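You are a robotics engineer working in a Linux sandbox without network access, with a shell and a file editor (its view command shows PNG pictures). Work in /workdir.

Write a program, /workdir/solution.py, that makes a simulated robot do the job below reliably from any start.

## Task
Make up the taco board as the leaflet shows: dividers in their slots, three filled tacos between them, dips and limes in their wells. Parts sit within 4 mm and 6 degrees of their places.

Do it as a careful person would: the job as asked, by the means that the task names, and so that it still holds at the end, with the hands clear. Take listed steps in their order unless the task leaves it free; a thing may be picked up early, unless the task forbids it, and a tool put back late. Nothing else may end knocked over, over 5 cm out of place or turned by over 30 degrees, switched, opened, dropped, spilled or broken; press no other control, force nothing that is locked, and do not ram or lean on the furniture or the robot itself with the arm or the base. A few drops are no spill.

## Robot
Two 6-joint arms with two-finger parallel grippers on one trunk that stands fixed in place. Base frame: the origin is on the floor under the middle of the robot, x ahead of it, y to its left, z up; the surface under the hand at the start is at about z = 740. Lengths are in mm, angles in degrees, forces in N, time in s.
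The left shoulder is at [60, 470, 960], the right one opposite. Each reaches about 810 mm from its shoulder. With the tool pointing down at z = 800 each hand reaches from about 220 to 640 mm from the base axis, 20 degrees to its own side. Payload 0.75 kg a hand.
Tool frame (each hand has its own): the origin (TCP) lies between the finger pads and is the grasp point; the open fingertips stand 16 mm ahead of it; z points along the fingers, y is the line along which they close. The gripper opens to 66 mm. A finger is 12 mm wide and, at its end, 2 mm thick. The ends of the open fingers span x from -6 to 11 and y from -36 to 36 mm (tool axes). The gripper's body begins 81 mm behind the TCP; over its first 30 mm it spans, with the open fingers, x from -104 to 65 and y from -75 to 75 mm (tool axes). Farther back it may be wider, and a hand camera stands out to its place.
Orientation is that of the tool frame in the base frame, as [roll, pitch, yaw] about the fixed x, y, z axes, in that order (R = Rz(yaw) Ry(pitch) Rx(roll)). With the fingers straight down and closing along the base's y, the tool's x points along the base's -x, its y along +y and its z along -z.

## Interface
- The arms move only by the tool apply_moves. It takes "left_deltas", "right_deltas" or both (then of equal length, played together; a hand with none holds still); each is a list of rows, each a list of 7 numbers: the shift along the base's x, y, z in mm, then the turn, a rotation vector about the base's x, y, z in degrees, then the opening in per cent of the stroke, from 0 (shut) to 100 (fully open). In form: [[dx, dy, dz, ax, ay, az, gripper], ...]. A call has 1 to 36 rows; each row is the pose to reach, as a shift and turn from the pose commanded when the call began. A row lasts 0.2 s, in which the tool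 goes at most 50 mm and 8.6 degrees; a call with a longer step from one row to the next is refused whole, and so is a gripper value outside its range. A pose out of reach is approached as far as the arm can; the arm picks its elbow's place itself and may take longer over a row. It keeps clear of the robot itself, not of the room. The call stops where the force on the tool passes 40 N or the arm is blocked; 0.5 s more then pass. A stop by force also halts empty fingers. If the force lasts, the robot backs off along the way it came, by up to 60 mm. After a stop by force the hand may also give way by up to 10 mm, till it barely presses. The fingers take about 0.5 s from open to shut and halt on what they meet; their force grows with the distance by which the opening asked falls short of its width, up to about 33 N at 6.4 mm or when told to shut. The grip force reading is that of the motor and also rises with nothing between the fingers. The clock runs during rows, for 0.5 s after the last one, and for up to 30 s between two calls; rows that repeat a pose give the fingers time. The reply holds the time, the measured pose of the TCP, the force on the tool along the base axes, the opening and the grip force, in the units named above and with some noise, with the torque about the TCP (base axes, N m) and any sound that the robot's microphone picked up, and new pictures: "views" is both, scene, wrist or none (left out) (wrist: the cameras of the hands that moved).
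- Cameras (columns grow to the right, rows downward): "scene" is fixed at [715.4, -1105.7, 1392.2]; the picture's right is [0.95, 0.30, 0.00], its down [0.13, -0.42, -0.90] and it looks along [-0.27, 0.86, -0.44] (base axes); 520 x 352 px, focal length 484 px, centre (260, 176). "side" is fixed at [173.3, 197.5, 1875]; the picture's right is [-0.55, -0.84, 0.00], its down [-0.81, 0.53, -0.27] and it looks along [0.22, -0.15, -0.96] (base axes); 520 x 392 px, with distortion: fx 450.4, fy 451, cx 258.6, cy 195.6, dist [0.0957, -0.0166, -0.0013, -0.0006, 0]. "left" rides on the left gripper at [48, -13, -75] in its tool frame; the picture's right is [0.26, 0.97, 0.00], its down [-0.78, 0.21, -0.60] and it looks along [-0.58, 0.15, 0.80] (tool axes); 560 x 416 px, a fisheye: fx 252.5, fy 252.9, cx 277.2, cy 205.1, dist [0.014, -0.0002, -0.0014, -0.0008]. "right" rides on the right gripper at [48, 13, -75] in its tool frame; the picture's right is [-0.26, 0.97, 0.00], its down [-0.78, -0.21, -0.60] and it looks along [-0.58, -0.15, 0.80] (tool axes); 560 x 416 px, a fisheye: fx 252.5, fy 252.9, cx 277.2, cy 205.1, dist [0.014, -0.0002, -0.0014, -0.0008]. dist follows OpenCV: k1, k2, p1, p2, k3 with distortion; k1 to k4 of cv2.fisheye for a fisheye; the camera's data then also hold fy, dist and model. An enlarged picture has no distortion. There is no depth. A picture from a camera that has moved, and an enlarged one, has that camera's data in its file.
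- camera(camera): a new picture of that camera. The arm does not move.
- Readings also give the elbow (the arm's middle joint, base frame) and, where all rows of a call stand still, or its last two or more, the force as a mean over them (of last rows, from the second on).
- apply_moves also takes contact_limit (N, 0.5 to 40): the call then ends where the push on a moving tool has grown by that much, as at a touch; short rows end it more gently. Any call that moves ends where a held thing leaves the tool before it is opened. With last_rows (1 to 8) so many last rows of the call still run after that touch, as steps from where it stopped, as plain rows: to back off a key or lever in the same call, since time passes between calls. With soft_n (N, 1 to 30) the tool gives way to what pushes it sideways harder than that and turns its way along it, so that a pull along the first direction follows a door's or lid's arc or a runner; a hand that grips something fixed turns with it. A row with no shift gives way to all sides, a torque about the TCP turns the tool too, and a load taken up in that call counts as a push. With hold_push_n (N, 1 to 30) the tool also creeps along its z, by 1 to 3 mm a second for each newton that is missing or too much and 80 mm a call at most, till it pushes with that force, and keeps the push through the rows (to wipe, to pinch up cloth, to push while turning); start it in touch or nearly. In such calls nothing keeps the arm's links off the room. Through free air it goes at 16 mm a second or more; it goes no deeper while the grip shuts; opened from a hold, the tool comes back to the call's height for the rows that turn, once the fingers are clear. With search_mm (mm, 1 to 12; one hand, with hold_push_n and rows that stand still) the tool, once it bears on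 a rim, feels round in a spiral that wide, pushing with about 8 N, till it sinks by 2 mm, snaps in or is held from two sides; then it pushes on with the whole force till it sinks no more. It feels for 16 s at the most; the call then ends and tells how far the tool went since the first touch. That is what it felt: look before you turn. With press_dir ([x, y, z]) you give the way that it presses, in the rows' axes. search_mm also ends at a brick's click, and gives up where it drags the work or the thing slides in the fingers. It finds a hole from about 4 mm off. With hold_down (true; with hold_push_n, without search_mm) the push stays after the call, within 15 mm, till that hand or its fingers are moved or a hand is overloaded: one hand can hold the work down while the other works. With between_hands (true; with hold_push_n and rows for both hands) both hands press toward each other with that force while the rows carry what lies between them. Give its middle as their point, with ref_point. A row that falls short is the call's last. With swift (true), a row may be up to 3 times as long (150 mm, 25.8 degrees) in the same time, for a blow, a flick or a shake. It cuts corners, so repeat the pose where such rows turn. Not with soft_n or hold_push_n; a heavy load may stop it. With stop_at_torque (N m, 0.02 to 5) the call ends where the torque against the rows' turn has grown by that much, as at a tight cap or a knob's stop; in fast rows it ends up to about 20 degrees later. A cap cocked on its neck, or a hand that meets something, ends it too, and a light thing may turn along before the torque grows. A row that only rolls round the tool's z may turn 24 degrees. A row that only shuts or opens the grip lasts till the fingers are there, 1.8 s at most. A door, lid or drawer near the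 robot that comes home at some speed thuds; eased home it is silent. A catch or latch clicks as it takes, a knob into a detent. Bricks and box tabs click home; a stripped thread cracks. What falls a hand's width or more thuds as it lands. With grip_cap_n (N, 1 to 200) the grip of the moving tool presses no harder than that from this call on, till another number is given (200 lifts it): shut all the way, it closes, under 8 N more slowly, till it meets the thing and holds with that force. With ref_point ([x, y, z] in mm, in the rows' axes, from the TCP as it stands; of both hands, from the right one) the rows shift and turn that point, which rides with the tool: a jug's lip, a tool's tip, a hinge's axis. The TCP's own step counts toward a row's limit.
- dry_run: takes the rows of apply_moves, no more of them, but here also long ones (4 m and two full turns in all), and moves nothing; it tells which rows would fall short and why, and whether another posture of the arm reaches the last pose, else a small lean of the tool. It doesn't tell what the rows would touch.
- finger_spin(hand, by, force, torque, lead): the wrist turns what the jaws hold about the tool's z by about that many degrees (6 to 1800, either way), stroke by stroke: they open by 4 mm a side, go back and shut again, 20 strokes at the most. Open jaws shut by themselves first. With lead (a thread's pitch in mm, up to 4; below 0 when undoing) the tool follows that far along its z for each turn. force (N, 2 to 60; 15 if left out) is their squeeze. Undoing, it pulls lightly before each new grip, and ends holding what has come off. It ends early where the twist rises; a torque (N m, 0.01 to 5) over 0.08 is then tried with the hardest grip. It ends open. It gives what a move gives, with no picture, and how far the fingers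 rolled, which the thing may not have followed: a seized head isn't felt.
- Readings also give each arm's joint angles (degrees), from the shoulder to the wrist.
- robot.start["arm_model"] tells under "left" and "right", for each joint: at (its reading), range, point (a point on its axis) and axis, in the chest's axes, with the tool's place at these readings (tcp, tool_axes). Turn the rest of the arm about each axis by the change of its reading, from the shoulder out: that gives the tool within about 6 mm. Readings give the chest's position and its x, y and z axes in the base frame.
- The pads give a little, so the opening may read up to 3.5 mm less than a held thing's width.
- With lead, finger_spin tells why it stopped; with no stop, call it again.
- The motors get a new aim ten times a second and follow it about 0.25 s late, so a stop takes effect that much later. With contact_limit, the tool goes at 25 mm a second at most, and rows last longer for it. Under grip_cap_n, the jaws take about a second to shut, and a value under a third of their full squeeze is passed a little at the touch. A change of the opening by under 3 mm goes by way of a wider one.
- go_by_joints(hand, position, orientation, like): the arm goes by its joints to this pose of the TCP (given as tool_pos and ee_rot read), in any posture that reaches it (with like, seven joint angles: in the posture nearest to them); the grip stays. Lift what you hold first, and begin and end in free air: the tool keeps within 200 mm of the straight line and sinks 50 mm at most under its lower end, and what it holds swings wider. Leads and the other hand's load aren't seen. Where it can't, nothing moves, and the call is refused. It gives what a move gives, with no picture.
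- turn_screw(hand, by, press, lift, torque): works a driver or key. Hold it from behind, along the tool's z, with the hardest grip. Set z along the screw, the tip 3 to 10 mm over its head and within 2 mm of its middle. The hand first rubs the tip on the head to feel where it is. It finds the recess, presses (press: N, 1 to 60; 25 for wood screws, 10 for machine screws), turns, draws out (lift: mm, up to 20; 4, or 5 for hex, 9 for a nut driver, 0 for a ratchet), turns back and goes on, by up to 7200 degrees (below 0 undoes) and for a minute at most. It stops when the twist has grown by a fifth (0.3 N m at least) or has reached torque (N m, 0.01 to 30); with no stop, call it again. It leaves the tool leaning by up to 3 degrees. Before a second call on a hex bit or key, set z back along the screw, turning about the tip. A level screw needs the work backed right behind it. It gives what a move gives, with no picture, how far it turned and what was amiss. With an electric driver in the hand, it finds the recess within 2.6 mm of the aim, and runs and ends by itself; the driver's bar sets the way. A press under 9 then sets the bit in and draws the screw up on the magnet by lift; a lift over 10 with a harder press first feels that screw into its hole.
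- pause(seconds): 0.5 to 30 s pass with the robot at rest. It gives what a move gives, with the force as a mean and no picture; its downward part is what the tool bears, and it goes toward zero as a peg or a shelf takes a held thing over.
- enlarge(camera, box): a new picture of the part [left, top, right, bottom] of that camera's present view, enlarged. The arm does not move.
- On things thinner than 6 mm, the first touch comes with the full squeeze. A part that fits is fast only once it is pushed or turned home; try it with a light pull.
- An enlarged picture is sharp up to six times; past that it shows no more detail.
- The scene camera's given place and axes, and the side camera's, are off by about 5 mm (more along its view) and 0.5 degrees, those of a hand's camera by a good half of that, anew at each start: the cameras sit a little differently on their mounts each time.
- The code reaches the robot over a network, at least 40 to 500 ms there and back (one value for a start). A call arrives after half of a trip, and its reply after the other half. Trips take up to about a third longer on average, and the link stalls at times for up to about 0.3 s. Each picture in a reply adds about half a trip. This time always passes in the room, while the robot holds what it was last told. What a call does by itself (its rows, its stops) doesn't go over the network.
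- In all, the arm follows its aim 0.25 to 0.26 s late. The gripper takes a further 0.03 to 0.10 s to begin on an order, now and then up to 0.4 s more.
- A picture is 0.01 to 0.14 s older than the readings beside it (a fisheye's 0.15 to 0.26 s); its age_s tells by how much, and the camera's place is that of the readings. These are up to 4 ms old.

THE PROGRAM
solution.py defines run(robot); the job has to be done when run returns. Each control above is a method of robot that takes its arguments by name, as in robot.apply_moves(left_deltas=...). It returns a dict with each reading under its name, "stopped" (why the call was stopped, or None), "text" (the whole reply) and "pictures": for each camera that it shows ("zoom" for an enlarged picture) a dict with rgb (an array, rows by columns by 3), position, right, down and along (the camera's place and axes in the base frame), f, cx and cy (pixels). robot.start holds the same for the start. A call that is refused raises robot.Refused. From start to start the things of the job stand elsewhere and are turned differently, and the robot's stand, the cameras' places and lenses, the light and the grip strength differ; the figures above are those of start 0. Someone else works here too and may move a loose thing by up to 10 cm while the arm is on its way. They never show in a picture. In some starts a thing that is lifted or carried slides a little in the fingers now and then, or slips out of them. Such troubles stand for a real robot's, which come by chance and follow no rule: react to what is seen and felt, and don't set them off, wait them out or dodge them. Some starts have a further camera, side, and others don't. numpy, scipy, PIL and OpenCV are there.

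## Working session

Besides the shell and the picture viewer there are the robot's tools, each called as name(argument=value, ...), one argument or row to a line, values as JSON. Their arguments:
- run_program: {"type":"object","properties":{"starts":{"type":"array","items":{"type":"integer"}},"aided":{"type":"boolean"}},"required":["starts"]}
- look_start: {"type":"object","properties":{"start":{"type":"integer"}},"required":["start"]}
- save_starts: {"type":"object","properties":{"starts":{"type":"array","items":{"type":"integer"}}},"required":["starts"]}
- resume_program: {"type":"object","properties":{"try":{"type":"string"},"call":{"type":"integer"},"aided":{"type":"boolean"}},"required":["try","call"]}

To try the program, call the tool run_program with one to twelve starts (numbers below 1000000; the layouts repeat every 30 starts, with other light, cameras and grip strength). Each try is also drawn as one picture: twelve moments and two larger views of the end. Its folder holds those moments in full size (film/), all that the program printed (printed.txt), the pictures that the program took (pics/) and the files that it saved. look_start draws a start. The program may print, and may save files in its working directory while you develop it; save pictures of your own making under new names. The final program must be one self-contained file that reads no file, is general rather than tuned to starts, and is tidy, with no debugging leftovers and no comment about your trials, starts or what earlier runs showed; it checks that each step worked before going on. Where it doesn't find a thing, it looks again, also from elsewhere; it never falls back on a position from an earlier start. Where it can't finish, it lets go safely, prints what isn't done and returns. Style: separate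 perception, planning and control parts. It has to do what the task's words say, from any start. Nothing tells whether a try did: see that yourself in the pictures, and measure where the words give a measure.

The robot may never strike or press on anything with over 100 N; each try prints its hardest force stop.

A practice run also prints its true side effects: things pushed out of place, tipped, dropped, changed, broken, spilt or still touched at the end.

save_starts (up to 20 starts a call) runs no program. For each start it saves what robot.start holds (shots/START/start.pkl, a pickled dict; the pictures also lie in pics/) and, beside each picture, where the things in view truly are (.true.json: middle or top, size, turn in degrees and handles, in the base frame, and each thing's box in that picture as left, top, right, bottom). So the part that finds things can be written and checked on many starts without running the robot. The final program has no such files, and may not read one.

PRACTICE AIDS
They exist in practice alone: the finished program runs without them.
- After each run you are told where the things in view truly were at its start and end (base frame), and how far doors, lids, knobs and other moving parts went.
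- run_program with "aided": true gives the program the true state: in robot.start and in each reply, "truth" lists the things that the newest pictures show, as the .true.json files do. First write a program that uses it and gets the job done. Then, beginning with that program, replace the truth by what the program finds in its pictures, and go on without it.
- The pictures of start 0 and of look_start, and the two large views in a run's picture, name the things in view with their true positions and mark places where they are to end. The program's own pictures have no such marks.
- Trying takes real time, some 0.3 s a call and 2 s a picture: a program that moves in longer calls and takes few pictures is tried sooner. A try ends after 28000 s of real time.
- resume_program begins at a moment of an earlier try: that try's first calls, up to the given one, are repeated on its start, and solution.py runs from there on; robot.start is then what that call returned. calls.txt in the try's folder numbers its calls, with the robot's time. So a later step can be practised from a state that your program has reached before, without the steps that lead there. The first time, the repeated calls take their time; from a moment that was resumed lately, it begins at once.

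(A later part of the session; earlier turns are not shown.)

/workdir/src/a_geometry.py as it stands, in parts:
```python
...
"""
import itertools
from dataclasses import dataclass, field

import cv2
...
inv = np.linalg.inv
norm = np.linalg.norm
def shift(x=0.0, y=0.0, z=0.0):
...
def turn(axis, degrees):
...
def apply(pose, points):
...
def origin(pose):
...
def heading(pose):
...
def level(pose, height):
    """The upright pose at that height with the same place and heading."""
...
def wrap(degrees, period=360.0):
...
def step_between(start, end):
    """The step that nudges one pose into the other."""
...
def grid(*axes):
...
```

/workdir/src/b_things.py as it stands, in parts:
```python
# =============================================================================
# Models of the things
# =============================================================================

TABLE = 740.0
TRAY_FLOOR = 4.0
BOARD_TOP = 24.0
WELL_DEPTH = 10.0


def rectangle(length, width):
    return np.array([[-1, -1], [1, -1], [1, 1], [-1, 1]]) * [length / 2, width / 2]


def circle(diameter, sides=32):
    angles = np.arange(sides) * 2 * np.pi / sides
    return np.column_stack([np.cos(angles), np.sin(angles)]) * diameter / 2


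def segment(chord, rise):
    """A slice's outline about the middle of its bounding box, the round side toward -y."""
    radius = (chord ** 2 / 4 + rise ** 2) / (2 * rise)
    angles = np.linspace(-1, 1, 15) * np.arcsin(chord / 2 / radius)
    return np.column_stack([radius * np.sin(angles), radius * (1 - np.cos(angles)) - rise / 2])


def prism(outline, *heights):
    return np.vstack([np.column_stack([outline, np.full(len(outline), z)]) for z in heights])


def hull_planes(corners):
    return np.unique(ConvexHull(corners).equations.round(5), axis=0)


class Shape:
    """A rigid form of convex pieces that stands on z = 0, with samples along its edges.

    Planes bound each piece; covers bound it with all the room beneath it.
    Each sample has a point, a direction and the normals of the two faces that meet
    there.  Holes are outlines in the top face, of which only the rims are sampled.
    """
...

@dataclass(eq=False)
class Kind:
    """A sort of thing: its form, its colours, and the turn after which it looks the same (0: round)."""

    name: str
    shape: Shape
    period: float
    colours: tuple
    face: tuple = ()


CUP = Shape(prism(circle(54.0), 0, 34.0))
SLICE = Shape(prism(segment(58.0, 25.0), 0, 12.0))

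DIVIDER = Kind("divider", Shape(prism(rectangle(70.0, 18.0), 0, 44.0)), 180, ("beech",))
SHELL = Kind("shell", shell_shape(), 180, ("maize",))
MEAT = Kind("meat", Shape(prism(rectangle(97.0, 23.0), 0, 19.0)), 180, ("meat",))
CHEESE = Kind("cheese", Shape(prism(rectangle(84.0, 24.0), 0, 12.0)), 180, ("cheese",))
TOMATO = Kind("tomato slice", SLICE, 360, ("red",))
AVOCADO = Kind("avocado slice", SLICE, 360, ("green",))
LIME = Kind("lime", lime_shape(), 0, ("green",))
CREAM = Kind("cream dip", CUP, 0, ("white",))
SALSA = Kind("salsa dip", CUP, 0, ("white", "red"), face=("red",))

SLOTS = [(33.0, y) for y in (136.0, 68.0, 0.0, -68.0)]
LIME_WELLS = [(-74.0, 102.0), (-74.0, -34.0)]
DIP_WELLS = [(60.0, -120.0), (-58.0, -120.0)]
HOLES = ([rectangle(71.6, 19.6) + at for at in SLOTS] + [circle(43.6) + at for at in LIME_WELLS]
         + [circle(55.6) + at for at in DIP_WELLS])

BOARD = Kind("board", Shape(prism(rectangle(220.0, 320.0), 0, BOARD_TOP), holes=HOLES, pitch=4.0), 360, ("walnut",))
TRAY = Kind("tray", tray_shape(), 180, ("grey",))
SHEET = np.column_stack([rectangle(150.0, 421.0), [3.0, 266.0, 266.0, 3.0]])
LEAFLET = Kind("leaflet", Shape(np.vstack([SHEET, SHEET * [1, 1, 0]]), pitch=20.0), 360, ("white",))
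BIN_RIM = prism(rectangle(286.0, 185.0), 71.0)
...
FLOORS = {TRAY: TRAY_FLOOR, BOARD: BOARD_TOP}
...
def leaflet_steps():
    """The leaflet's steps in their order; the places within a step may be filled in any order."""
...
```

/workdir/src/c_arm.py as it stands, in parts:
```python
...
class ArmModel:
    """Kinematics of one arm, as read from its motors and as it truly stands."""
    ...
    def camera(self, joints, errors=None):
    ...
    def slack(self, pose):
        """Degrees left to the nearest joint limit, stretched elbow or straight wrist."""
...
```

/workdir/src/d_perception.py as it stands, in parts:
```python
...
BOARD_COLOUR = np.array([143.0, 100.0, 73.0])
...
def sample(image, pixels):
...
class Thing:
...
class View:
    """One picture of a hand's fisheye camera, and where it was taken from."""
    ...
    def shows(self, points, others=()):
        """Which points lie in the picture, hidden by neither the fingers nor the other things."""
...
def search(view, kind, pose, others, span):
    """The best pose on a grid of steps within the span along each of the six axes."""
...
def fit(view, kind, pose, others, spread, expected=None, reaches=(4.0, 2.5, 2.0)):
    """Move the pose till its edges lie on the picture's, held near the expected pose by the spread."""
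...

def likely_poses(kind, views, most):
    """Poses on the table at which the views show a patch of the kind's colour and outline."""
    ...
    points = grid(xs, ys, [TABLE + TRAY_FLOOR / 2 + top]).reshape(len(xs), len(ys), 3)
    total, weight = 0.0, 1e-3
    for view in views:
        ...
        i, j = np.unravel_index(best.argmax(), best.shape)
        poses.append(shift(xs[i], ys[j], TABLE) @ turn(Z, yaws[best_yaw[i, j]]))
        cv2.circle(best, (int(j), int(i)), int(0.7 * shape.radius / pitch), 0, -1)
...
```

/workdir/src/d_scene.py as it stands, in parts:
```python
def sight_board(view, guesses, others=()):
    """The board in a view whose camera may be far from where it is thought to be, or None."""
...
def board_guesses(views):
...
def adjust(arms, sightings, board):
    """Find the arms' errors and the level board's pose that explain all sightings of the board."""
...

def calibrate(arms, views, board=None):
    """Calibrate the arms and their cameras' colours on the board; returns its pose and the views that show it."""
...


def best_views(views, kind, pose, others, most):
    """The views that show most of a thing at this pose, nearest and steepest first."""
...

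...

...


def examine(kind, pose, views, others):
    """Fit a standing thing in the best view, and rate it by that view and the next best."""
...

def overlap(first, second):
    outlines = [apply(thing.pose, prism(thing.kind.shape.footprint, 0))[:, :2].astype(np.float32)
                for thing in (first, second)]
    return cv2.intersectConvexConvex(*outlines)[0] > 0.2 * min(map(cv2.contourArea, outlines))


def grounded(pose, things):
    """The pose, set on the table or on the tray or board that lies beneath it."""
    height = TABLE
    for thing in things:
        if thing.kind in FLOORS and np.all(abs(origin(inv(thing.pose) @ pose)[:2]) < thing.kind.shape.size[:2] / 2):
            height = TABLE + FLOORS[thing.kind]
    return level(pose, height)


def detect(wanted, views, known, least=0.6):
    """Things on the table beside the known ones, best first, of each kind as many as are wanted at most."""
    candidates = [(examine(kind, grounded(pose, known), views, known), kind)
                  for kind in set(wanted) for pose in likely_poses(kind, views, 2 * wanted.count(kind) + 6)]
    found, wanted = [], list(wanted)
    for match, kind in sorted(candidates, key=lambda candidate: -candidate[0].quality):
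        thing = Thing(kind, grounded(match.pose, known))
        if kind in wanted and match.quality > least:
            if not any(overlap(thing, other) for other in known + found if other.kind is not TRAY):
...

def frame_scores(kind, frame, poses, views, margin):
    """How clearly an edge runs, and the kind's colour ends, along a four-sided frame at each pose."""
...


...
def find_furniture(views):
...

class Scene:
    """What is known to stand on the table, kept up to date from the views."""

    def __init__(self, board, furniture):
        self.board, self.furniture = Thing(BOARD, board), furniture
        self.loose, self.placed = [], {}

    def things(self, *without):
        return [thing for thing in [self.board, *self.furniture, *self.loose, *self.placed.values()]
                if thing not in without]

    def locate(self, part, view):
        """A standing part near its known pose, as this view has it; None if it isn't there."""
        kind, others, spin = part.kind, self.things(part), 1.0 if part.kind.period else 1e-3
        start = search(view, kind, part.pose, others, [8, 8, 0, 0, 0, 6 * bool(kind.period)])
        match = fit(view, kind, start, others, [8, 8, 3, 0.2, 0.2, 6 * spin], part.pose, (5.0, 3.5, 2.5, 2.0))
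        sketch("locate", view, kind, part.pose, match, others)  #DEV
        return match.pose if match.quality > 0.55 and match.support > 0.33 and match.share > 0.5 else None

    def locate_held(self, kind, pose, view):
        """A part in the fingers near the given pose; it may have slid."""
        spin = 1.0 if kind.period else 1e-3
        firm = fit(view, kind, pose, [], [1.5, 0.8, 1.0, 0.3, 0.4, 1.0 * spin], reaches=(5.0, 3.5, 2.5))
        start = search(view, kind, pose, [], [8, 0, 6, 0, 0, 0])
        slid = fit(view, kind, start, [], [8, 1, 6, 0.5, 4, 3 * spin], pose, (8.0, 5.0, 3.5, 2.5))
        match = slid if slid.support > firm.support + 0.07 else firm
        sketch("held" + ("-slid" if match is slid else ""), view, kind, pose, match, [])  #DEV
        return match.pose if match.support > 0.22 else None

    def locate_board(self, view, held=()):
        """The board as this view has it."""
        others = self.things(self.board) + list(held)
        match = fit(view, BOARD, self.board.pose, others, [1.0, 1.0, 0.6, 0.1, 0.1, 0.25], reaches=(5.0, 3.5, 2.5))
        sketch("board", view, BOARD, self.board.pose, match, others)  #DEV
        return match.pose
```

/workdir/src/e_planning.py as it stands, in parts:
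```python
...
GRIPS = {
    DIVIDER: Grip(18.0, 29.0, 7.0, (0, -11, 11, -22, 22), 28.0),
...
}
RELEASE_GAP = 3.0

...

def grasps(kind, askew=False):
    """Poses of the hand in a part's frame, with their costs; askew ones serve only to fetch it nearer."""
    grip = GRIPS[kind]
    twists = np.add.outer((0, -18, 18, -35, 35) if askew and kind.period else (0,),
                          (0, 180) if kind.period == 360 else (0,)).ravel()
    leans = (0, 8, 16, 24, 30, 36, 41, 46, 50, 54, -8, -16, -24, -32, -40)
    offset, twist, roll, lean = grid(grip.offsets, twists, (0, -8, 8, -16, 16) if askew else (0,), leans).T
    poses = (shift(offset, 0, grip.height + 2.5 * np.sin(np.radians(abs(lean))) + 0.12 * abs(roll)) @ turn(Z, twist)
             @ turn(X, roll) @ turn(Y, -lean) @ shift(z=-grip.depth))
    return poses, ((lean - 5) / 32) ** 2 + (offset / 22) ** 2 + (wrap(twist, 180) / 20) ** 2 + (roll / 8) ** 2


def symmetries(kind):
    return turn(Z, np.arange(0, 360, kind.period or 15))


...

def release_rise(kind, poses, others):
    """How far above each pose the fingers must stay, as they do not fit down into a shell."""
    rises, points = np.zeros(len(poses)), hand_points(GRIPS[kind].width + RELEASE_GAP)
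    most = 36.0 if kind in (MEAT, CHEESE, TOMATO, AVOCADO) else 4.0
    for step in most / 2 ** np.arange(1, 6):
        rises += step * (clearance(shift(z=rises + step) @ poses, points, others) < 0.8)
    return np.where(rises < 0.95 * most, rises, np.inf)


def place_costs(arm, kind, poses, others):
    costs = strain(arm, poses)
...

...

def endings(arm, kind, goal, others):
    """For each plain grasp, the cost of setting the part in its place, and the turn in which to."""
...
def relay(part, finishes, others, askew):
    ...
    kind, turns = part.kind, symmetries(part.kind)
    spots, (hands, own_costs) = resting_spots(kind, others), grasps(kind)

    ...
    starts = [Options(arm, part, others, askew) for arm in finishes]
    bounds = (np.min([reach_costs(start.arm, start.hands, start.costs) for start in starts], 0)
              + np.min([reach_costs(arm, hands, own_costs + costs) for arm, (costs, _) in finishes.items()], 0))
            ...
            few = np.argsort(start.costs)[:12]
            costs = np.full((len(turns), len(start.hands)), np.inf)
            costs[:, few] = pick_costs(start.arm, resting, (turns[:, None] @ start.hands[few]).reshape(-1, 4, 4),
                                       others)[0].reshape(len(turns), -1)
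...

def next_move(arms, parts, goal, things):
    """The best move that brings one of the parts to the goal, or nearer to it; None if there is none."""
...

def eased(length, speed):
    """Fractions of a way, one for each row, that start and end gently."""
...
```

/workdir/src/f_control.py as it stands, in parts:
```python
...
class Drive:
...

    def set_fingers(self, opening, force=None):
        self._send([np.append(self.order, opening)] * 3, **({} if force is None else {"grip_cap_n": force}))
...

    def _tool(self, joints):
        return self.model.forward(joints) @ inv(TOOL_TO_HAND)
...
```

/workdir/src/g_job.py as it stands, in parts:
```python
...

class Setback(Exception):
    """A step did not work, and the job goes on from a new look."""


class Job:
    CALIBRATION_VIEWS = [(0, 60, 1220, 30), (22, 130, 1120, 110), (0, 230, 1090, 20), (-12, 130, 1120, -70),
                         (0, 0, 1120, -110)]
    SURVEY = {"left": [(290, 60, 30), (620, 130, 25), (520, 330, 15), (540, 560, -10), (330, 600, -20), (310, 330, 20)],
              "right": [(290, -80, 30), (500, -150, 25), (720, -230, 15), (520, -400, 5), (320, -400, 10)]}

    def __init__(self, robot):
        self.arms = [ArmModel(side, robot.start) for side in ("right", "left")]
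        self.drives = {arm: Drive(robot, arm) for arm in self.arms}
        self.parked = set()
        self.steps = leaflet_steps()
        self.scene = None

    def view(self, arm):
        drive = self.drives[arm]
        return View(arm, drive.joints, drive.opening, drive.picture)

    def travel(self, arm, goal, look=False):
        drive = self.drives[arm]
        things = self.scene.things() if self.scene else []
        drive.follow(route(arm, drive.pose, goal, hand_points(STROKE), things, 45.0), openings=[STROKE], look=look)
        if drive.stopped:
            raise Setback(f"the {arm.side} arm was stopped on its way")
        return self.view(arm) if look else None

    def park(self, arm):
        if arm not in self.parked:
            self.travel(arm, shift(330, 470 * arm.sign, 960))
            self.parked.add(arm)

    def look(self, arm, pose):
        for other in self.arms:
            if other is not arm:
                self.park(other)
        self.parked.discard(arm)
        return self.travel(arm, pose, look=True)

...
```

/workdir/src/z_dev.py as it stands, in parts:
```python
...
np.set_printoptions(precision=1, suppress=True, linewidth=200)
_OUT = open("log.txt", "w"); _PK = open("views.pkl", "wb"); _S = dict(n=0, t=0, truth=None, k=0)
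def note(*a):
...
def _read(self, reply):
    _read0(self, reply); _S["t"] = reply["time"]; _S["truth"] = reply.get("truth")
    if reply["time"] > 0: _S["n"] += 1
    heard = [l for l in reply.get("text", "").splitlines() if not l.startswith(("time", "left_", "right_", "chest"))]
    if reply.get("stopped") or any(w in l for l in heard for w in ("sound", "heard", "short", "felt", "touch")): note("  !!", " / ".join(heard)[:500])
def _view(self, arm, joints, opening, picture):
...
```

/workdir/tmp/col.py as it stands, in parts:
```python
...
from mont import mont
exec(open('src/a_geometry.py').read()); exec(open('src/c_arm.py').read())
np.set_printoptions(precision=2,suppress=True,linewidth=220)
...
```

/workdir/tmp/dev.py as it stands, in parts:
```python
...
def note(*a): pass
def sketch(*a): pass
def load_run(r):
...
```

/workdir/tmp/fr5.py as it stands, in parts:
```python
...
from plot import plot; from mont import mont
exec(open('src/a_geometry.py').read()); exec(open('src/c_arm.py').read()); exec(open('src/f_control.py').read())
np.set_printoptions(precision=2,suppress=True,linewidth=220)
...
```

```bash
cd /workdir && export OMP_NUM_THREADS=1 && cp -r src /tmp/src_v1 && python3 - <<'EOF'
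def sub(p,a,b,new):
    s=open(p).read(); i=s.index(a); j=s.index(b,i) if b else len(s); open(p,'w').write(s[:i]+new+s[j:])
def rep(p,a,b):
    s=open(p).read(); assert s.count(a)==1,(a,s.count(a)); open(p,'w').write(s.replace(a,b))
open('tmp/ed.py','w').write('''def sub(p,a,b,new):
    p='/workdir/src/'+p; s=open(p).read(); i=s.index(a); j=s.index(b,i+1) if b else len(s); open(p,'w').write(s[:i]+new+s[j:])
def rep(p,a,b):
    p='/workdir/src/'+p; s=open(p).read(); assert s.count(a)==1,(a,s.count(a)); open(p,'w').write(s.replace(a,b))
''')
P='src/d_perception.py'
sub(P,'def likely_poses','    total, weight = 0.0, 1e-3','''def floor_heights(points, things):
    """The height of the table, tray or board beneath each point."""
    heights = np.full(len(points), TABLE)
    for thing in things:
        if thing.kind in FLOORS:
            over = (abs(apply(inv(thing.pose), points)[:, :2]) < thing.kind.shape.size[:2] / 2).all(1)
            heights[over] = TABLE + FLOORS[thing.kind]
    return heights


def grounded(pose, things):
    return level(pose, floor_heights(origin(pose)[None], things)[0])


def likely_poses(kind, views, most, things=()):
    """Poses at which the views show a patch of the kind's colour and outline."""
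    shape = kind.shape
    pitch = max(3.0, shape.radius / 30)
    xs, ys = np.arange(130, 950, pitch), np.arange(-760, 900, pitch)
    points = grid(xs, ys, [shape.size[Z] * (0.6 if kind is SHELL else 1.0)])
    points[:, Z] += floor_heights(points, things)
    points = points.reshape(len(xs), len(ys), 3)
''')
rep(P,'poses.append(shift(xs[i], ys[j], TABLE) @ turn(Z, yaws[best_yaw[i, j]]))','poses.append(grounded(shift(xs[i], ys[j]) @ turn(Z, yaws[best_yaw[i, j]]), things))')

S='src/d_scene.py'
sub(S,'def calibrate','def best_views','''def calibrate(arms, views):
    """Calibrate the arms and their cameras' colours on the board; returns its pose, or None if the views disagree."""
    board, sightings = None, {}
    for view in views + views:
        if view in sightings:
            continue
        view.refresh()
        match = sight_board(view, itertools.chain([] if board is None else [board], board_guesses([view])))
        if match:
            doubt = 2 * inv(match.information + 1e-3 * np.eye(6)) + np.diag([0.3, 0.3, 0.3, 0.15, 0.15, 0.1]) ** 2
            sightings[view] = inv(view.camera) @ match.pose, inv(np.linalg.cholesky(doubt))
            board = adjust(arms, sightings, level(match.pose, TABLE) if board is None else board)
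    for view in views:
        view.refresh()
    strays = [norm(origin(view.camera @ seen) - origin(board)) for view, (seen, _) in sightings.items()]
    note("calibration", np.array(strays))  #DEV
    if min(sum(view.arm is arm for view in sightings) for arm in arms) < 4 or max(strays) > 5:
        for arm in arms:
            arm.errors = np.zeros(len(ERROR_SPREAD))
        return None
    top = apply(board, grid(np.arange(-100, 101, 10), np.arange(-150, 151, 10), [BOARD_TOP]))
    for arm in arms:
        colours = [sample(view.rgb, view.project(top))[view.shows(top)] for view in sightings if view.arm is arm]
        gains = BOARD_COLOUR / np.median(np.vstack(colours), 0)
        arm.balance = gains / gains.mean()
    return board


''')
sub(S,'def overlap','def frame_scores','''def overlap(first, second):
    """The share of the smaller thing's footprint that lies within the other's."""
    outlines = [apply(thing.pose, prism(thing.kind.shape.footprint, 0))[:, :2].astype(np.float32)
                for thing in (first, second)]
    return cv2.intersectConvexConvex(*outlines)[0] / min(map(cv2.contourArea, outlines))


def detect(wanted, views, known, least):
    """Parts that stand beside the known things, best first, of each kind as many as are wanted at most."""
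    candidates = [(examine(kind, pose, views, known), kind)
                  for kind in set(wanted) for pose in likely_poses(kind, views, 2 * wanted.count(kind) + 7, known)]
    found, wanted = [], list(wanted)
    for match, kind in sorted(candidates, key=lambda candidate: -candidate[0].quality):
        thing = Thing(kind, grounded(match.pose, known))
        if kind in wanted and match.quality > least:
            if all(overlap(thing, other) < 0.2 for other in known + found if other.kind not in FLOORS):
                wanted.remove(kind)
                found.append(thing)
                note("found", kind.name, origin(thing.pose), heading(thing.pose), match.quality)  #DEV
    return found


''')
sub(S,'class Scene',None,'''class Scene:
    """What is known to stand on the table, kept up to date from the views."""

    def __init__(self, places):
        self.places = places
        self.board = self.board_home = None
        self.furniture, self.loose, self.placed = [], [], {}

    def things(self, *without):
        return [thing for thing in [self.board, *self.furniture, *self.loose, *self.placed.values()]
                if thing and thing not in without]

    def goal(self, place):
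        return self.board.pose @ place.pose

    def unaccounted(self):
        """The kinds of the parts that are still needed but whose poses aren't known."""
        needed = Counter(place.kind for place in self.places if place not in self.placed)
        return list((needed - Counter(part.kind for part in self.loose)).elements())

    def error(self, part, place):
        """The step from a place to a part, less any turn that leaves the part the same."""
        step, period = step_between(self.goal(place), part.pose), part.kind.period
        return np.append(step[:3], wrap(heading(part.pose) - heading(self.goal(place)), period) if period else 0)

    def sits(self, part, place, play=3.3):
        x, y, z, yaw = self.error(part, place)
        return part.kind is place.kind and np.hypot(x, y) < play and abs(z) < 5 and abs(yaw) < 1.5 * play

    def set_board(self, pose):
        self.board, self.board_home = Thing(BOARD, pose), pose

    def take_stock(self, views):
        self.furniture, self.loose = find_furniture(views), []
        self.recover(views, 0.6)

    def recover(self, views, least):
        self.loose += detect(self.unaccounted(), views, self.things(), least)

    def locate(self, part, view, held=()):
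        """Bring a standing part's pose up to date; False if the view doesn't show it near there."""
        kind, others, spin = part.kind, self.things(part) + list(held), 1.0 if part.kind.period else 1e-3
        start = search(view, kind, part.pose, others, [8, 8, 0, 0, 0, 6 * bool(kind.period)])
        match = fit(view, kind, start, others, [8, 8, 0.5, 0.1, 0.1, 6 * spin], part.pose, (5.0, 3.5, 2.5, 2.0))
        sketch("locate", view, kind, part.pose, match, others)  #DEV
        found = match.quality > 0.55 and match.support > 0.33 and match.share > 0.3
        if found:
            part.pose = level(match.pose, origin(match.pose)[Z])
        return found

    def locate_held(self, part, view):
        """Bring the pose of a part in the fingers up to date, as it may have slid."""
        kind, spin = part.kind, 1.0 if part.kind.period else 1e-3
        firm = fit(view, kind, part.pose, [], [2.0, 0.8, 1.5, 0.3, 0.4, 1.0 * spin], reaches=(5.0, 3.5, 2.5, 2.5))
        start = search(view, kind, part.pose, [], [8, 0, 6, 0, 0, 0])
        slid = fit(view, kind, start, [], [8, 1, 6, 0.5, 4, 3 * spin], part.pose, (8.0, 5.0, 3.5, 2.5))
        match = slid if slid.support > firm.support + 0.08 else firm
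        sketch("held" + ("-slid" if match is slid else ""), view, kind, part.pose, match, [])  #DEV
        if match.support > 0.25:
            part.pose = match.pose
        return match.support > 0.25

    def track_board(self, view, held=()):
        """Bring the pose of the board, and of all that is placed on it, up to date."""
        others = self.things(self.board) + list(held)
        match = fit(view, BOARD, self.board.pose, others, [1.0, 1.0, 0.6, 0.1, 0.1, 0.25], self.board_home, (5.0, 3.5, 2.5))
        sketch("board", view, BOARD, self.board_home, match, others)  #DEV
        if match.support > 0.33:
            self._move_board(match.pose)
        return match.support > 0.33

    def find_board(self, views):
        """Find the board anew, as it may have been moved."""
        for view in views:
            match = sight_board(view, itertools.chain([self.board.pose], board_guesses(views)), self.things(self.board))
            if match:
                self.board_home = level(match.pose, TABLE)
                self._move_board(self.board_home)
                return

    def _move_board(self, pose):
        change = pose @ inv(self.board.pose)
        for thing in [self.board, *self.placed.values()]:
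            thing.pose = change @ thing.pose
''')
rep('src/a_geometry.py','import itertools\n','import itertools\nfrom collections import Counter\n')
rep('src/b_things.py','\nSLOTS =','FILLINGS = (MEAT, CHEESE, TOMATO, AVOCADO)\n\nSLOTS =')
rep('src/b_things.py','\n\nFLOORS','\nFLOORS')

E='src/e_planning.py'
rep(E,'RELEASE_GAP = 3.0','RELEASE_GAP = 4.0\nLEANS = (0, 8, 16, 24, 30, 36, 41, 46, 50, 54, -8, -16, -24, -32, -40)')
sub(E,'def grasps','def symmetries','''def grasps(kind, askew=False):
    """Poses of the hand in a part's frame as it comes and once the fingers have squared the part, and their costs."""
    grip = GRIPS[kind]
    offset, flip, twist, roll, lean = grid(grip.offsets, (0, 180) if kind.period == 360 else (0,),
                                           (0, -18, 18, -35, 35) if askew and kind.period else (0,),
                                           (0, -8, 8, -16, 16) if askew else (0,), LEANS).T
    pinch = shift(offset, 0, grip.height + 2.5 * np.sin(np.radians(abs(lean))) + 0.12 * abs(roll)) @ turn(Z, flip)
    tips = turn(Y, -lean) @ shift(z=-grip.depth)
    costs = ((lean - 5) / 32) ** 2 + (offset / 22) ** 2 + (twist / 20) ** 2 + (roll / 8) ** 2
    return pinch @ turn(Z, twist) @ turn(X, roll) @ tips, pinch @ tips, costs


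''')
sub(E,'def release_rise','def place_costs','''def release_rise(kind, poses, others):
    """How far above each pose the fingers must stay, as they do not fit down into a shell."""
    rises, points = np.zeros(len(poses)), hand_points(GRIPS[kind].width + RELEASE_GAP)
    most, room = (48.0, 1.8) if kind in FILLINGS else (4.0, 0.8)
    for step in most / 2 ** np.arange(1, 7):
        rises += step * (clearance(shift(z=rises + step) @ poses, points, others) < room)
    return np.where(rises < 0.98 * most, rises, np.inf)


''')
sub(E,'@dataclass\nclass Move','def endings','''@dataclass
class Move:
    """The hand's pose in a part's frame to take it and to hold it (None: to drag it), and where the part is to stand."""

    cost: float
    arm: ArmModel
    part: Thing
    grasp: np.ndarray
    hold: np.ndarray
    opening: float
    goal: np.ndarray
    final: bool


class Options:
    """For each of a set of grasps, the cheapest way for one arm to pick a part up with it."""

    def __init__(self, arm, part, others, askew=False):
        self.arm, self.part = arm, part
        self.hands, self.holds, own_costs = grasps(part.kind, askew)
        turns = symmetries(part.kind)
        costs, openings = (values.reshape(len(turns), -1) for values in
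                           pick_costs(arm, part, (turns[:, None] @ self.hands).reshape(-1, 4, 4), others))
        self.costs, self.turns = costs.min(0) + own_costs, turns[costs.argmin(0)]
        self.openings = np.choose(costs.argmin(0), openings)

    def move(self, further_costs, goals, final):
        best = np.argmin(self.costs + further_costs)
        spin = self.turns[best]
        return Move((self.costs + further_costs)[best], self.arm, self.part, spin @ self.hands[best],
                    spin @ self.holds[best], self.openings[best], goals[best] @ inv(spin), final)


''')
rep(E,'(hands, own_costs) = resting','(hands, _, own_costs) = resting')
rep(E,'reach_costs(start.arm, start.hands, start.costs)','reach_costs(start.arm, start.holds, start.costs)')
rep(E,'len(start.hands)), np.inf)','len(start.holds)), np.inf)')
rep(E,'@ start.hands[few])','@ start.holds[few])')
sub(E,'def next_move','def eased','''def drags(arm, part, others):
    """Ways to slide a part along under the shut fingertips, each rated by how well it can be picked up then."""
    shape = part.kind.shape
    twist, lean = grid(np.arange(0, 360, 15), LEANS).T
    hands = shift(z=shape.size[Z]) @ turn(Z, twist) @ turn(Y, -lean) @ shift(6 * np.sign(lean))

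    def press_costs(pose):
        room = clearance(pose @ hands, hand_points(DRAG_OPENING), others)
        return strain(arm, pose @ hands) + np.maximum(4 - room, 0) ** 2 + (lean / 60) ** 2

    moves, start = [], press_costs(part.pose)
    waist = shape.points[::3] * [1, 1, 0] + [0, 0, 6]
    for bearing, length in grid(np.arange(0, 360, 30), (25, 55)):
        way = turn(Z, bearing)[:2, X] * np.linspace(0, length, 7)[:, None]
        poses = shift(*way.T) @ part.pose
        room, costs = clearance(poses, waist, others), start + press_costs(poses[-1])
        if room[1:].min() >= min(room[0] - 0.5, 5) and costs.min() < 6:
            onward = Options(arm, Thing(part.kind, poses[-1]), others, True).costs.min()
            moves.append(Move(costs.min() + onward + length / 50, arm, part, hands[costs.argmin()], None, DRAG_OPENING,
                              poses[-1], False))
    return moves


def next_move(arms, parts, goal, things, direct=True):
    """The best move that brings one of the parts to the goal, or nearer to it; None if there is none."""
    def effort(move):
        return move.cost + (0.0 if move.final else 2.5 if move.hold is not None else 6.0)

    moves = []
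    for stage, enough in (("direct", 7.0), ("relay", 10.0), ("askew", 11.0), ("drag", np.inf))[0 if direct else 1:]:
        for part in parts:
            others = [thing for thing in things if thing is not part]
            finishes = {arm: endings(arm, part.kind, goal, others) for arm in arms}
            if stage == "direct":
                moves += [Options(arm, part, others).move(*finishes[arm], True) for arm in arms]
            elif stage != "drag":
                moves += relay(part, finishes, others, stage == "askew")
            elif part.kind in FILLINGS:
                moves += [move for arm in arms for move in drags(arm, part, others)]
        best = min(moves, key=effort, default=None)
        if best and effort(best) < enough:
            return best
    return None


''')
rep(E,'LEANS = (0, 8','DRAG_OPENING = 8.0\nLEANS = (0, 8')

F='src/f_control.py'
sub(F,'    def set_fingers','    def _tool','''    def settle(self, pose, play):
        """Correct the hand's pose till it is no farther than that to the side of the given one."""
        for _ in range(3):
            gap = origin(self.pose) - origin(pose)
            if self.stopped or max(norm(gap[:2]), abs(gap[Z]) / 2.5, norm(step_between(pose, self.pose)[3:])) < play:
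                return
            self.follow(straight(self.pose, pose))
            note("   settle", gap, origin(self.pose) - origin(pose))  #DEV

    def set_fingers(self, opening, force=None):
        self._send([np.append(self.order, opening)] * 3, **({} if force is None else {"grip_cap_n": force}))

    def expect_load(self, weight):
        """Make up for this weight from now on; one below zero presses down."""
        self._forget(self.LOAD, 0.5 * max(weight, 0))
        self.learnt[self.LOAD] = weight

''')
open('src/f_hand.py','w').write('''

class Setback(Exception):
    """A step did not work, and the job goes on from a new look."""


class BoardAstray(Setback):
    """The board isn't where it was."""


class Hand:
    """The skills of one arm, guided by its camera."""

    HOPS = [(0, 0), (0, 0), (0, 1), (0, -1), (1.3, 0), (-1.3, 0), (1.5, 1), (-1.5, -1), (1.5, -1), (-1.5, 1), (3, 0), (-3, 0)]

    def __init__(self, robot, arm, scene):
        self.arm, self.drive, self.scene = arm, Drive(robot, arm), scene
        self.view = None
        self.load = self.hold = None

    def go(self, *legs, look=False, **how):
        drive = self.drive
        drive.follow(*legs, look=look, **how)
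        if drive.picture:
            self.view = View(self.arm, drive.joints, drive.opening, drive.picture)
        if self.load:
            kind, self.load.pose = self.load.kind, drive.pose @ inv(self.hold)
            if drive.opening < 0.4 * GRIPS[kind].width:
                self.let_go(drive.opening + RELEASE_GAP)
                raise Setback(f"the {kind.name} slipped out of the fingers")
        if drive.stopped and how.get("free", True):
            drive.follow(straight(drive.pose, raised(self.arm, drive.pose, 25.0)))
            raise Setback(f"the {self.arm.side} arm was stopped on its way")

    def travel(self, pose, look=True):
        self.go(route(self.arm, self.drive.pose, pose, hand_points(STROKE), self.scene.things(), 45.0),
                openings=[STROKE], look=look)
        return self.view

    def check(self, part):
        """See that a loose part stands where it is thought to; if it doesn't, it counts as lost."""
        if not self.scene.locate(part, self.view):
            self.scene.loose.remove(part)
            raise Setback(f"the {part.kind.name} is not where it was expected")

    def reach_for(self, move):
        """Bring the fingers down round the part, or onto it; returns the pose aimed at."""
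        part, drive, planned = move.part, self.drive, move.part.pose
        self.travel(hover(planned @ move.grasp))
        self.check(part)
        if abs(step_between(planned, part.pose)).max() > 6:
            raise Setback(f"the {part.kind.name} has shifted")
        aim = part.pose @ move.grasp
        above = shift(z=part.kind.shape.size[Z] - origin(move.grasp)[Z] + 9 + 30 * abs(aim[Z, Y])) @ aim
        self.go(straight(drive.pose, above), openings=[move.opening])
        drive.settle(above, 1.5)
        self.go(straight(drive.pose, aim), free=False)
        note("  at grasp", origin(drive.pose) - origin(aim), step_between(aim, drive.pose)[3:])  #DEV
        return aim

    def pick(self, move):
        part, drive, grip = move.part, self.drive, GRIPS[move.part.kind]
        aim = self.reach_for(move)
        if not drive.stopped and origin(drive.pose)[Z] < origin(aim)[Z] + 4.5:
            short = origin(inv(aim) @ drive.pose)
            drive.set_fingers(0.0, grip.force)
            note("  gripped", drive.opening)  #DEV
            if grip.width - 7 < drive.opening < (grip.width + 4 if np.allclose(move.grasp, move.hold) else move.opening):
                self.scene.loose.remove(part)
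                self.load, self.hold = part, move.hold @ shift(short[X], 0, short[Z])
                drive.expect_load(0.4)
                return
        self.let_go(move.opening)
        self.check(part)
        raise Setback(f"the fingers missed the {part.kind.name}")

    def drag(self, move):
        part, drive = move.part, self.drive
        way = shift(*origin(move.goal) - origin(part.pose))
        aim = self.reach_for(move)
        drive.expect_load(-3.5)
        self.go(straight(drive.pose, aim), straight(aim, way @ aim, 6.0), free=False)
        note("  dragged", origin(drive.pose) - origin(way @ aim))  #DEV
        part.pose = way @ part.pose
        self.let_go(move.opening)
        self.check(part)

    def carry(self, goal):
        """Bring the load to a little above the goal, and see how it lies in the fingers."""
        drive, things = self.drive, self.scene.things()
        points = np.vstack([hand_points(drive.opening), apply(inv(self.hold), self.load.kind.shape.points[::3])])
        overs = shift(z=np.arange(12, 90, 3)) @ goal @ self.hold
        over = overs[np.argmax(np.minimum(clearance(overs, points, things), 13))]
        lifted = shift(z=26) @ drive.pose
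        self.go(straight(drive.pose, lifted), route(self.arm, lifted, over, points, things, 38.0), look=True)
        note("  carried", origin(drive.pose) - origin(over), drive.opening)  #DEV

    def check_hold(self):
        seen = self.scene.locate_held(self.load, self.view)
        self.hold = inv(self.load.pose) @ self.view.hand
        return seen

    def take_aim(self, spot):
        """From the latest view, the hand's pose at which to let go over this spot of the board."""
        scene, kind = self.scene, self.load.kind
        if not self.check_hold():
            raise Setback(f"the {kind.name} has slid in the fingers")
        if not scene.track_board(self.view, [self.load]):
            raise BoardAstray("the board is not where it was")
        goal = Thing(kind, scene.board.pose @ spot)
        for place, shell in scene.placed.items():
            if shell.kind is SHELL and overlap(goal, shell) > 0.5 and scene.locate(shell, self.view, [self.load]):
                x, y, _, yaw = 0.6 * scene.error(shell, place)
                goal.pose = scene.goal(place) @ shift(x, y) @ turn(Z, yaw) @ inv(place.pose) @ spot
        aim = goal.pose @ self.hold
        rise = release_rise(kind, aim[None], scene.things())[0]
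        if np.isinf(rise) or self.arm.slack(shift(z=rise) @ aim) < -1.5:
            raise Setback(f"the {kind.name} can't be placed as it is held")
        return shift(z=rise or -0.7) @ aim

    def place(self, spot):
        """Set the load at this spot of the board; if it stands on its hole's rim, lift it and try again."""
        drive = self.drive
        sunk = origin(spot)[Z] < BOARD_TOP - 1
        gap = shift(z=WELL_DEPTH + 4.5 if sunk else 0.0 if self.load.kind in FILLINGS else 5.0)
        aim = self.take_aim(spot)
        for hop in self.HOPS:
            high = shift(z=max(origin(drive.pose)[Z] - origin(gap @ aim)[Z] - 5, 0)) @ gap @ aim
            self.go(straight(drive.pose, high), straight(high, gap @ aim), look=True)
            aim = shift(*self.scene.board.pose[:2, :2] @ hop) @ self.take_aim(spot)
            drive.settle(gap @ aim, 0.8)
            note("  above", origin(drive.pose) - origin(gap @ aim), step_between(aim, drive.pose)[3:], "drop", origin(aim @ inv(self.hold))[Z] - origin(self.scene.board.pose @ spot)[Z])  #DEV
            if origin(gap)[Z]:
                self.go(straight(drive.pose, aim), free=False)
                note("  down", origin(drive.pose) - origin(aim), step_between(aim, drive.pose)[3:])  #DEV
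            if origin(drive.pose)[Z] < origin(aim)[Z] + 5:
                return
        raise Setback(f"the {self.load.kind.name} does not go down into its place")

    def set_down(self, goal):
        """Stand the load on a free spot."""
        self.carry(goal)
        self.check_hold()
        self.go(straight(self.drive.pose, shift(*origin(goal) - origin(self.load.pose)) @ self.drive.pose), free=False)
        self.release(level(self.load.pose, origin(goal)[Z]), self.drive.opening + 10)

    def release(self, pose, opening):
        part, self.load.pose = self.load, pose
        self.scene.loose.append(part)
        self.let_go(opening)

    def let_go(self, opening):
        """Open the fingers that far, draw them out upward, and look."""
        drive, self.load = self.drive, None
        drive.set_fingers(opening)
        drive.expect_load(0.0)
        up = shift(z=26) @ drive.pose
        self.go(straight(drive.pose, up), straight(up, hover(drive.pose), 20.0), openings=[opening, STROKE], look=True)

    def perform(self, move):
        """Carry out a move; the fingers are empty afterward, whether it worked or not."""
        part, scene = move.part, self.scene
        if move.hold is None:
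            return self.drag(move)
        spot = inv(scene.board.pose) @ move.goal
        self.pick(move)
        source = part.pose
        try:
            if move.final:
                self.carry(move.goal)
                self.place(spot)
                self.release(scene.board.pose @ spot, self.drive.opening + (RELEASE_GAP if part.kind in FILLINGS else 9))
                scene.track_board(self.view)
            else:
                self.set_down(move.goal)
        finally:
            if self.load:
                self.set_down(source)
        self.check(part)
''')
open('src/g_job.py','w').write('''

# =============================================================================
# The job
# =============================================================================

class Job:
    """Finds the things, fills the places in the leaflet's order, and mends what goes wrong."""

    ATTEMPTS = 10
    CLOSE_VIEWS = [(0, 60, 1220, 30), (22, 130, 1120, 110), (0, 230, 1090, 20), (-12, 130, 1120, -70), (0, 0, 1120, -110)]
    SURVEY = {"left": [(290, 60, 30), (620, 130, 25), (520, 330, 15), (540, 560, -10), (330, 600, -20), (310, 330, 20)],
              "right": [(290, -80, 30), (500, -150, 25), (720, -230, 15), (520, -400, 5), (320, -400, 10)]}

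    def __init__(self, robot):
        self.steps = leaflet_steps()
        self.scene = Scene([place for step in self.steps for place in step])
        self.arms = [ArmModel(side, robot.start) for side in ("right", "left")]
        self.hands = {arm: Hand(robot, arm, self.scene) for arm in self.arms}
        self.abroad = list(self.arms)
        self.survey_angles = itertools.cycle((0, -14, 12))

    def park(self, but=None):
        for arm in list(self.abroad):
            if arm is not but:
                self.hands[arm].travel(shift(330, 470 * arm.sign, 960), look=False)
                self.abroad.remove(arm)

    def use(self, arm):
        """This arm's hand, with the other arm out of its way."""
        self.park(but=arm)
        self.abroad = [arm]
        return self.hands[arm]

    def survey(self):
        aside = next(self.survey_angles)
        return [self.use(arm).travel(vantage(arm, np.array([x, y, TABLE]), aside, spin=spin))
                for arm in self.arms for x, y, spin in self.SURVEY[arm.side]]

    def look_over(self, point):
        arm = min(self.arms, key=lambda arm: norm(point - arm.shoulder) - 100 * (arm in self.abroad))
        return [self.use(arm).travel(vantage(arm, point, *how)) for how in ((0, 20, 1180, 25), (8, 90, 1200, 90))]

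    def get_bearings(self):
        """Calibrate the arms on the board and find the things; False if the board can't be made out."""
        for _ in range(3):
            views = self.survey()
            for guess in likely_poses(BOARD, views, 1):
                close = [self.use(arm).travel(vantage(arm, origin(guess) + [0, 0, BOARD_TOP], *how))
                         for arm in self.arms[::-1] for how in self.CLOSE_VIEWS]
                board = calibrate(self.arms, close)
                if board is not None:
                    note("calibrated", origin(board), heading(board))  #DEV
                    for view in views + close:
                        view.refresh()
                    self.scene.set_board(board)
                    self.scene.take_stock(views + close)
                    if self.scene.unaccounted():
                        self.scene.recover(self.survey(), 0.55)
                    return True
        return False

    def seek(self, hand, point):
        """Look for a lost part: in the hand's latest view, over where it was last, then all over the table."""
        self.scene.recover([hand.view], 0.9)
        if self.scene.unaccounted():
            self.scene.recover(self.look_over(np.append(point[:2], TABLE)), 0.7)
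        if self.scene.unaccounted():
            self.scene.take_stock(self.survey())

    def plan(self, place):
        scene = self.scene
        ghost = Thing(place.kind, scene.goal(place))
        for part in scene.loose:
            if overlap(part, ghost) > 0:
                own = next(other for other in [place] + scene.places if other.kind is part.kind and other not in scene.placed)
                return next_move(self.arms, [part], scene.goal(own), scene.things() + [ghost] * (own is not place), own is place)
        return next_move(self.arms, [part for part in scene.loose if part.kind is place.kind], ghost.pose, scene.things())

    def advance(self, place):
        """Make one move toward filling a place."""
        move = self.plan(place)
        if move is None:
            self.scene.take_stock(self.survey())
            return
        hand = self.use(move.arm)
        note_move(move)  #DEV
        try:
            hand.perform(move)
        except BoardAstray as setback:
            print(f"Looking again: {setback}.")
            self.scene.find_board(self.look_over(self.scene.board.middle))
        except Setback as setback:
            print(f"Looking again: {setback}.")
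            if move.part not in self.scene.loose:
                self.seek(hand, origin(move.part.pose))

    def fill(self, place):
        scene = self.scene
        for _ in range(self.ATTEMPTS):
            try:
                self.advance(place)
            except Setback as setback:
                print(f"Starting over: {setback}.")
            for part in scene.loose:
                if part.kind is place.kind and norm(scene.error(part, place)[:2]) < 15: note("  RESULT", part.kind.name, scene.error(part, place))  #DEV
                if scene.sits(part, place, 9 if part.kind in FILLINGS else 3.3):
                    scene.loose.remove(part)
                    scene.placed[place] = part
                    return

    def run(self):
        try:
            if self.get_bearings():
                for step in self.steps:
                    for place in step:
                        self.fill(place)
                    if not all(place in self.scene.placed for place in step):
                        break
            self.park()
        except Setback as setback:
            print(f"Giving up: {setback}.")
        undone = [place.kind.name for place in self.scene.places if place not in self.scene.placed]
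        print("Not in place: " + ", ".join(undone) + "." if undone else "The taco board is made up.")


def run(robot):
    Job(robot).run()
''')
D='src/z_dev.py'
rep(D,'def sketch','''_print = print
def print(*a, **k):
    if not k: note("PRINT", *a)
    else: _print(*a, **k)
def note_move(m):
    note("move", m.part.kind.name, m.arm.side, "final" if m.final else "drag" if m.hold is None else "relay", m.cost, m.opening, origin(m.part.pose), origin(m.goal), Rotation.from_matrix(m.grasp[:3, :3]).as_euler("ZXY", True), origin(m.grasp))
def sketch''')
rep(D,'    if reply["time"] > 0: _S["n"] += 1\n','    if reply["time"] > 0: _S["n"] += 1\n    if reply["time"] > _LIMIT: raise RuntimeError("dev time limit")\n')
rep(D,'_OUT = open','_LIMIT = 1700\n_OUT = open')
rep(D,'not l.startswith(("time", "left_", "right_", "chest"))','not l.startswith(("time", "left", "right", "chest", "stops so far"))')
EOF
./build.sh; cat > tmp/q3.py <<'EOF'
from dev import *
LAY=pickle.load(open('tmp/layouts.pkl','rb')); st=pickle.load(open('shots/0/start.pkl','rb')); arms=[ArmModel(s,st) for s in('left','right')]
PL=[p for s in leaflet_steps() for p in s]
for n in map(int,sys.argv[1:]):
    T=[Thing(KN[k],p) for k,p in LAY[n]]
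    for t in T:
        if t.kind in FILLINGS:
            oth=[o for o in T if o is not t]; c=[Options(a,t,oth).costs.min() for a in arms]
            if min(c)>5:
              for k in range(3):
                t0=time.time(); m=next_move(arms,[t],T[0].pose@[p for p in PL if p.kind is t.kind][-1].pose,T)
                if m is None: print(n,t.kind.name,'FAIL'); break
                print(n,t.kind.name,m.arm.side,"final" if m.final else "drag" if m.hold is None else "relay",round(m.cost,1),m.opening,origin(t.pose).round(),origin(m.goal).round(),Rotation.from_matrix(m.grasp[:3,:3]).as_euler('ZXY',True).round(),origin(m.grasp).round(),round(time.time()-t0),flush=True)
                if m.hold is not None: break
                t.pose=m.goal
EOF
(python3 tmp/q3.py 0 1 2 4 5 7 9 10 12 > /tmp/q3a.txt 2>&1 &  python3 tmp/q3.py 16 18 19 21 23 24 26 27 28 29 > /tmp/q3b.txt 2>&1; wait); cat /tmp/q3a.txt /tmp/q3b.txt
```

```text
1667 solution.py
0 tomato slice left relay 7.3 36.0 [612.  68. 740.] [523. 144. 764.] [ 18.   0. -41.] [2. 1. 6.] 5
1 tomato slice right relay 19.3 39.0 [ 196. -260.  740.] [393.  26. 764.] [162.  16.  32.] [ 1. -1.  8.] 9
2 meat right relay 11.9 52.0 [ 732. -242.  740.] [480.  58. 764.] [-35. -16. -41.] [ 1. -1. 14.] 6
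4 meat left drag 9.2 8.0 [658.  62. 740.] [636.  50. 740.] [ 60.   0. -41.] [ 2.  4. 23.] 4
4 meat left relay 7.2 55.0 [636.  50. 740.] [505. 124. 764.] [ 35.   0. -46.] [17.  1. 12.] 1
5 meat right relay 8.7 55.0 [ 758. -281.  740.] [418.  76. 764.] [145.   0. -50.] [15.  1. 13.] 5
7 tomato slice right relay 7.7 46.0 [ 271. -430.  740.] [342. -30. 764.] [162.   8.   0.] [-0. -0.  5.] 2
7 meat right relay 2.5 40.0 [ 625. -245.  740.] [366.   5. 764.] [ 0. -8. -8.] [ 0. -0. 11.] 3
9 avocado slice right relay 5.4 46.0 [ 313. -286.  740.] [426. -26. 764.] [-18.  -8.   0.] [-0. -0.  5.] 2
10 avocado slice left relay 3.2 36.0 [233.  94. 740.] [400. 210. 764.] [180.  -8.   0.] [0. 0. 5.] 1
12 tomato slice right relay 3.0 45.0 [ 241. -374.  740.] [385.  33. 764.] [-162.    0.  -16.] [-1. -0.  5.] 2
12 meat left relay 5.8 45.0 [610.  25. 740.] [409.  21. 764.] [-162.    8.  -41.] [15. -1. 13.] 1
16 meat right relay 4.8 44.0 [ 728. -314.  740.] [399.  76. 764.] [ 18.   0. -41.] [ 1.  0. 12.] 1
18 meat right relay 4.0 45.0 [ 651. -214.  740.] [417.  34. 764.] [162.  -8. -24.] [-1.  0. 12.] 1
19 meat right drag 8.7 8.0 [ 717. -179.  740.] [ 670. -207.  740.] [-90.   0. -41.] [-0. -5. 23.] 6
19 meat right relay 6.3 55.0 [ 670. -207.  740.] [396.  42. 764.] [-145.    8.  -24.] [-1. -1. 12.] 1
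21 meat right relay 4.1 44.0 [ 696. -181.  740.] [435.  40. 764.] [-18.   0. -41.] [ 1. -0. 12.] 1
23 cheese right relay 7.4 55.0 [ 721. -184.  740.] [377. 112. 764.] [ 35.   0. -41.] [-12.   1.   6.] 2
24 meat right drag 9.1 8.0 [ 745. -230.  740.] [ 697. -258.  740.] [ 90.   0. -46.] [ 0.  4. 23.] 4
24 meat right relay 7.1 55.0 [ 697. -258.  740.] [504.  82. 764.] [ 35.   0. -41.] [ 1.  1. 12.] 1
26 cheese right relay 14.5 50.0 [ 662. -124.  740.] [473.  98. 764.] [-35.  -8. -41.] [-13.  -1.   7.] 7
27 cheese right relay 19.1 50.0 [ 199. -168.  740.] [376. 111. 764.] [ 35.   8. -46.] [2. 1. 8.] 21
28 meat right drag 5.5 8.0 [602.  -3. 740.] [602. -58. 740.] [135.  -0. -41.] [-3.  3. 23.] 6
28 meat right relay 3.5 44.0 [602. -58. 740.] [416.  48. 764.] [162.   0. -36.] [-1.  0. 12.] 1
28 cheese right relay 6.3 55.0 [ 653. -184.  740.] [416.  36. 764.] [-35.   0. -30.] [ 1. -1.  6.] 1
29 avocado slice right relay 3.0 45.0 [ 236. -336.  740.] [378.  70. 764.] [-162.    0.  -16.] [-1. -0.  5.] 2
29 cheese right relay 4.8 44.0 [ 691. -156.  740.] [414. 106. 764.] [-162.    0.  -36.] [12. -1.  6.] 1
```

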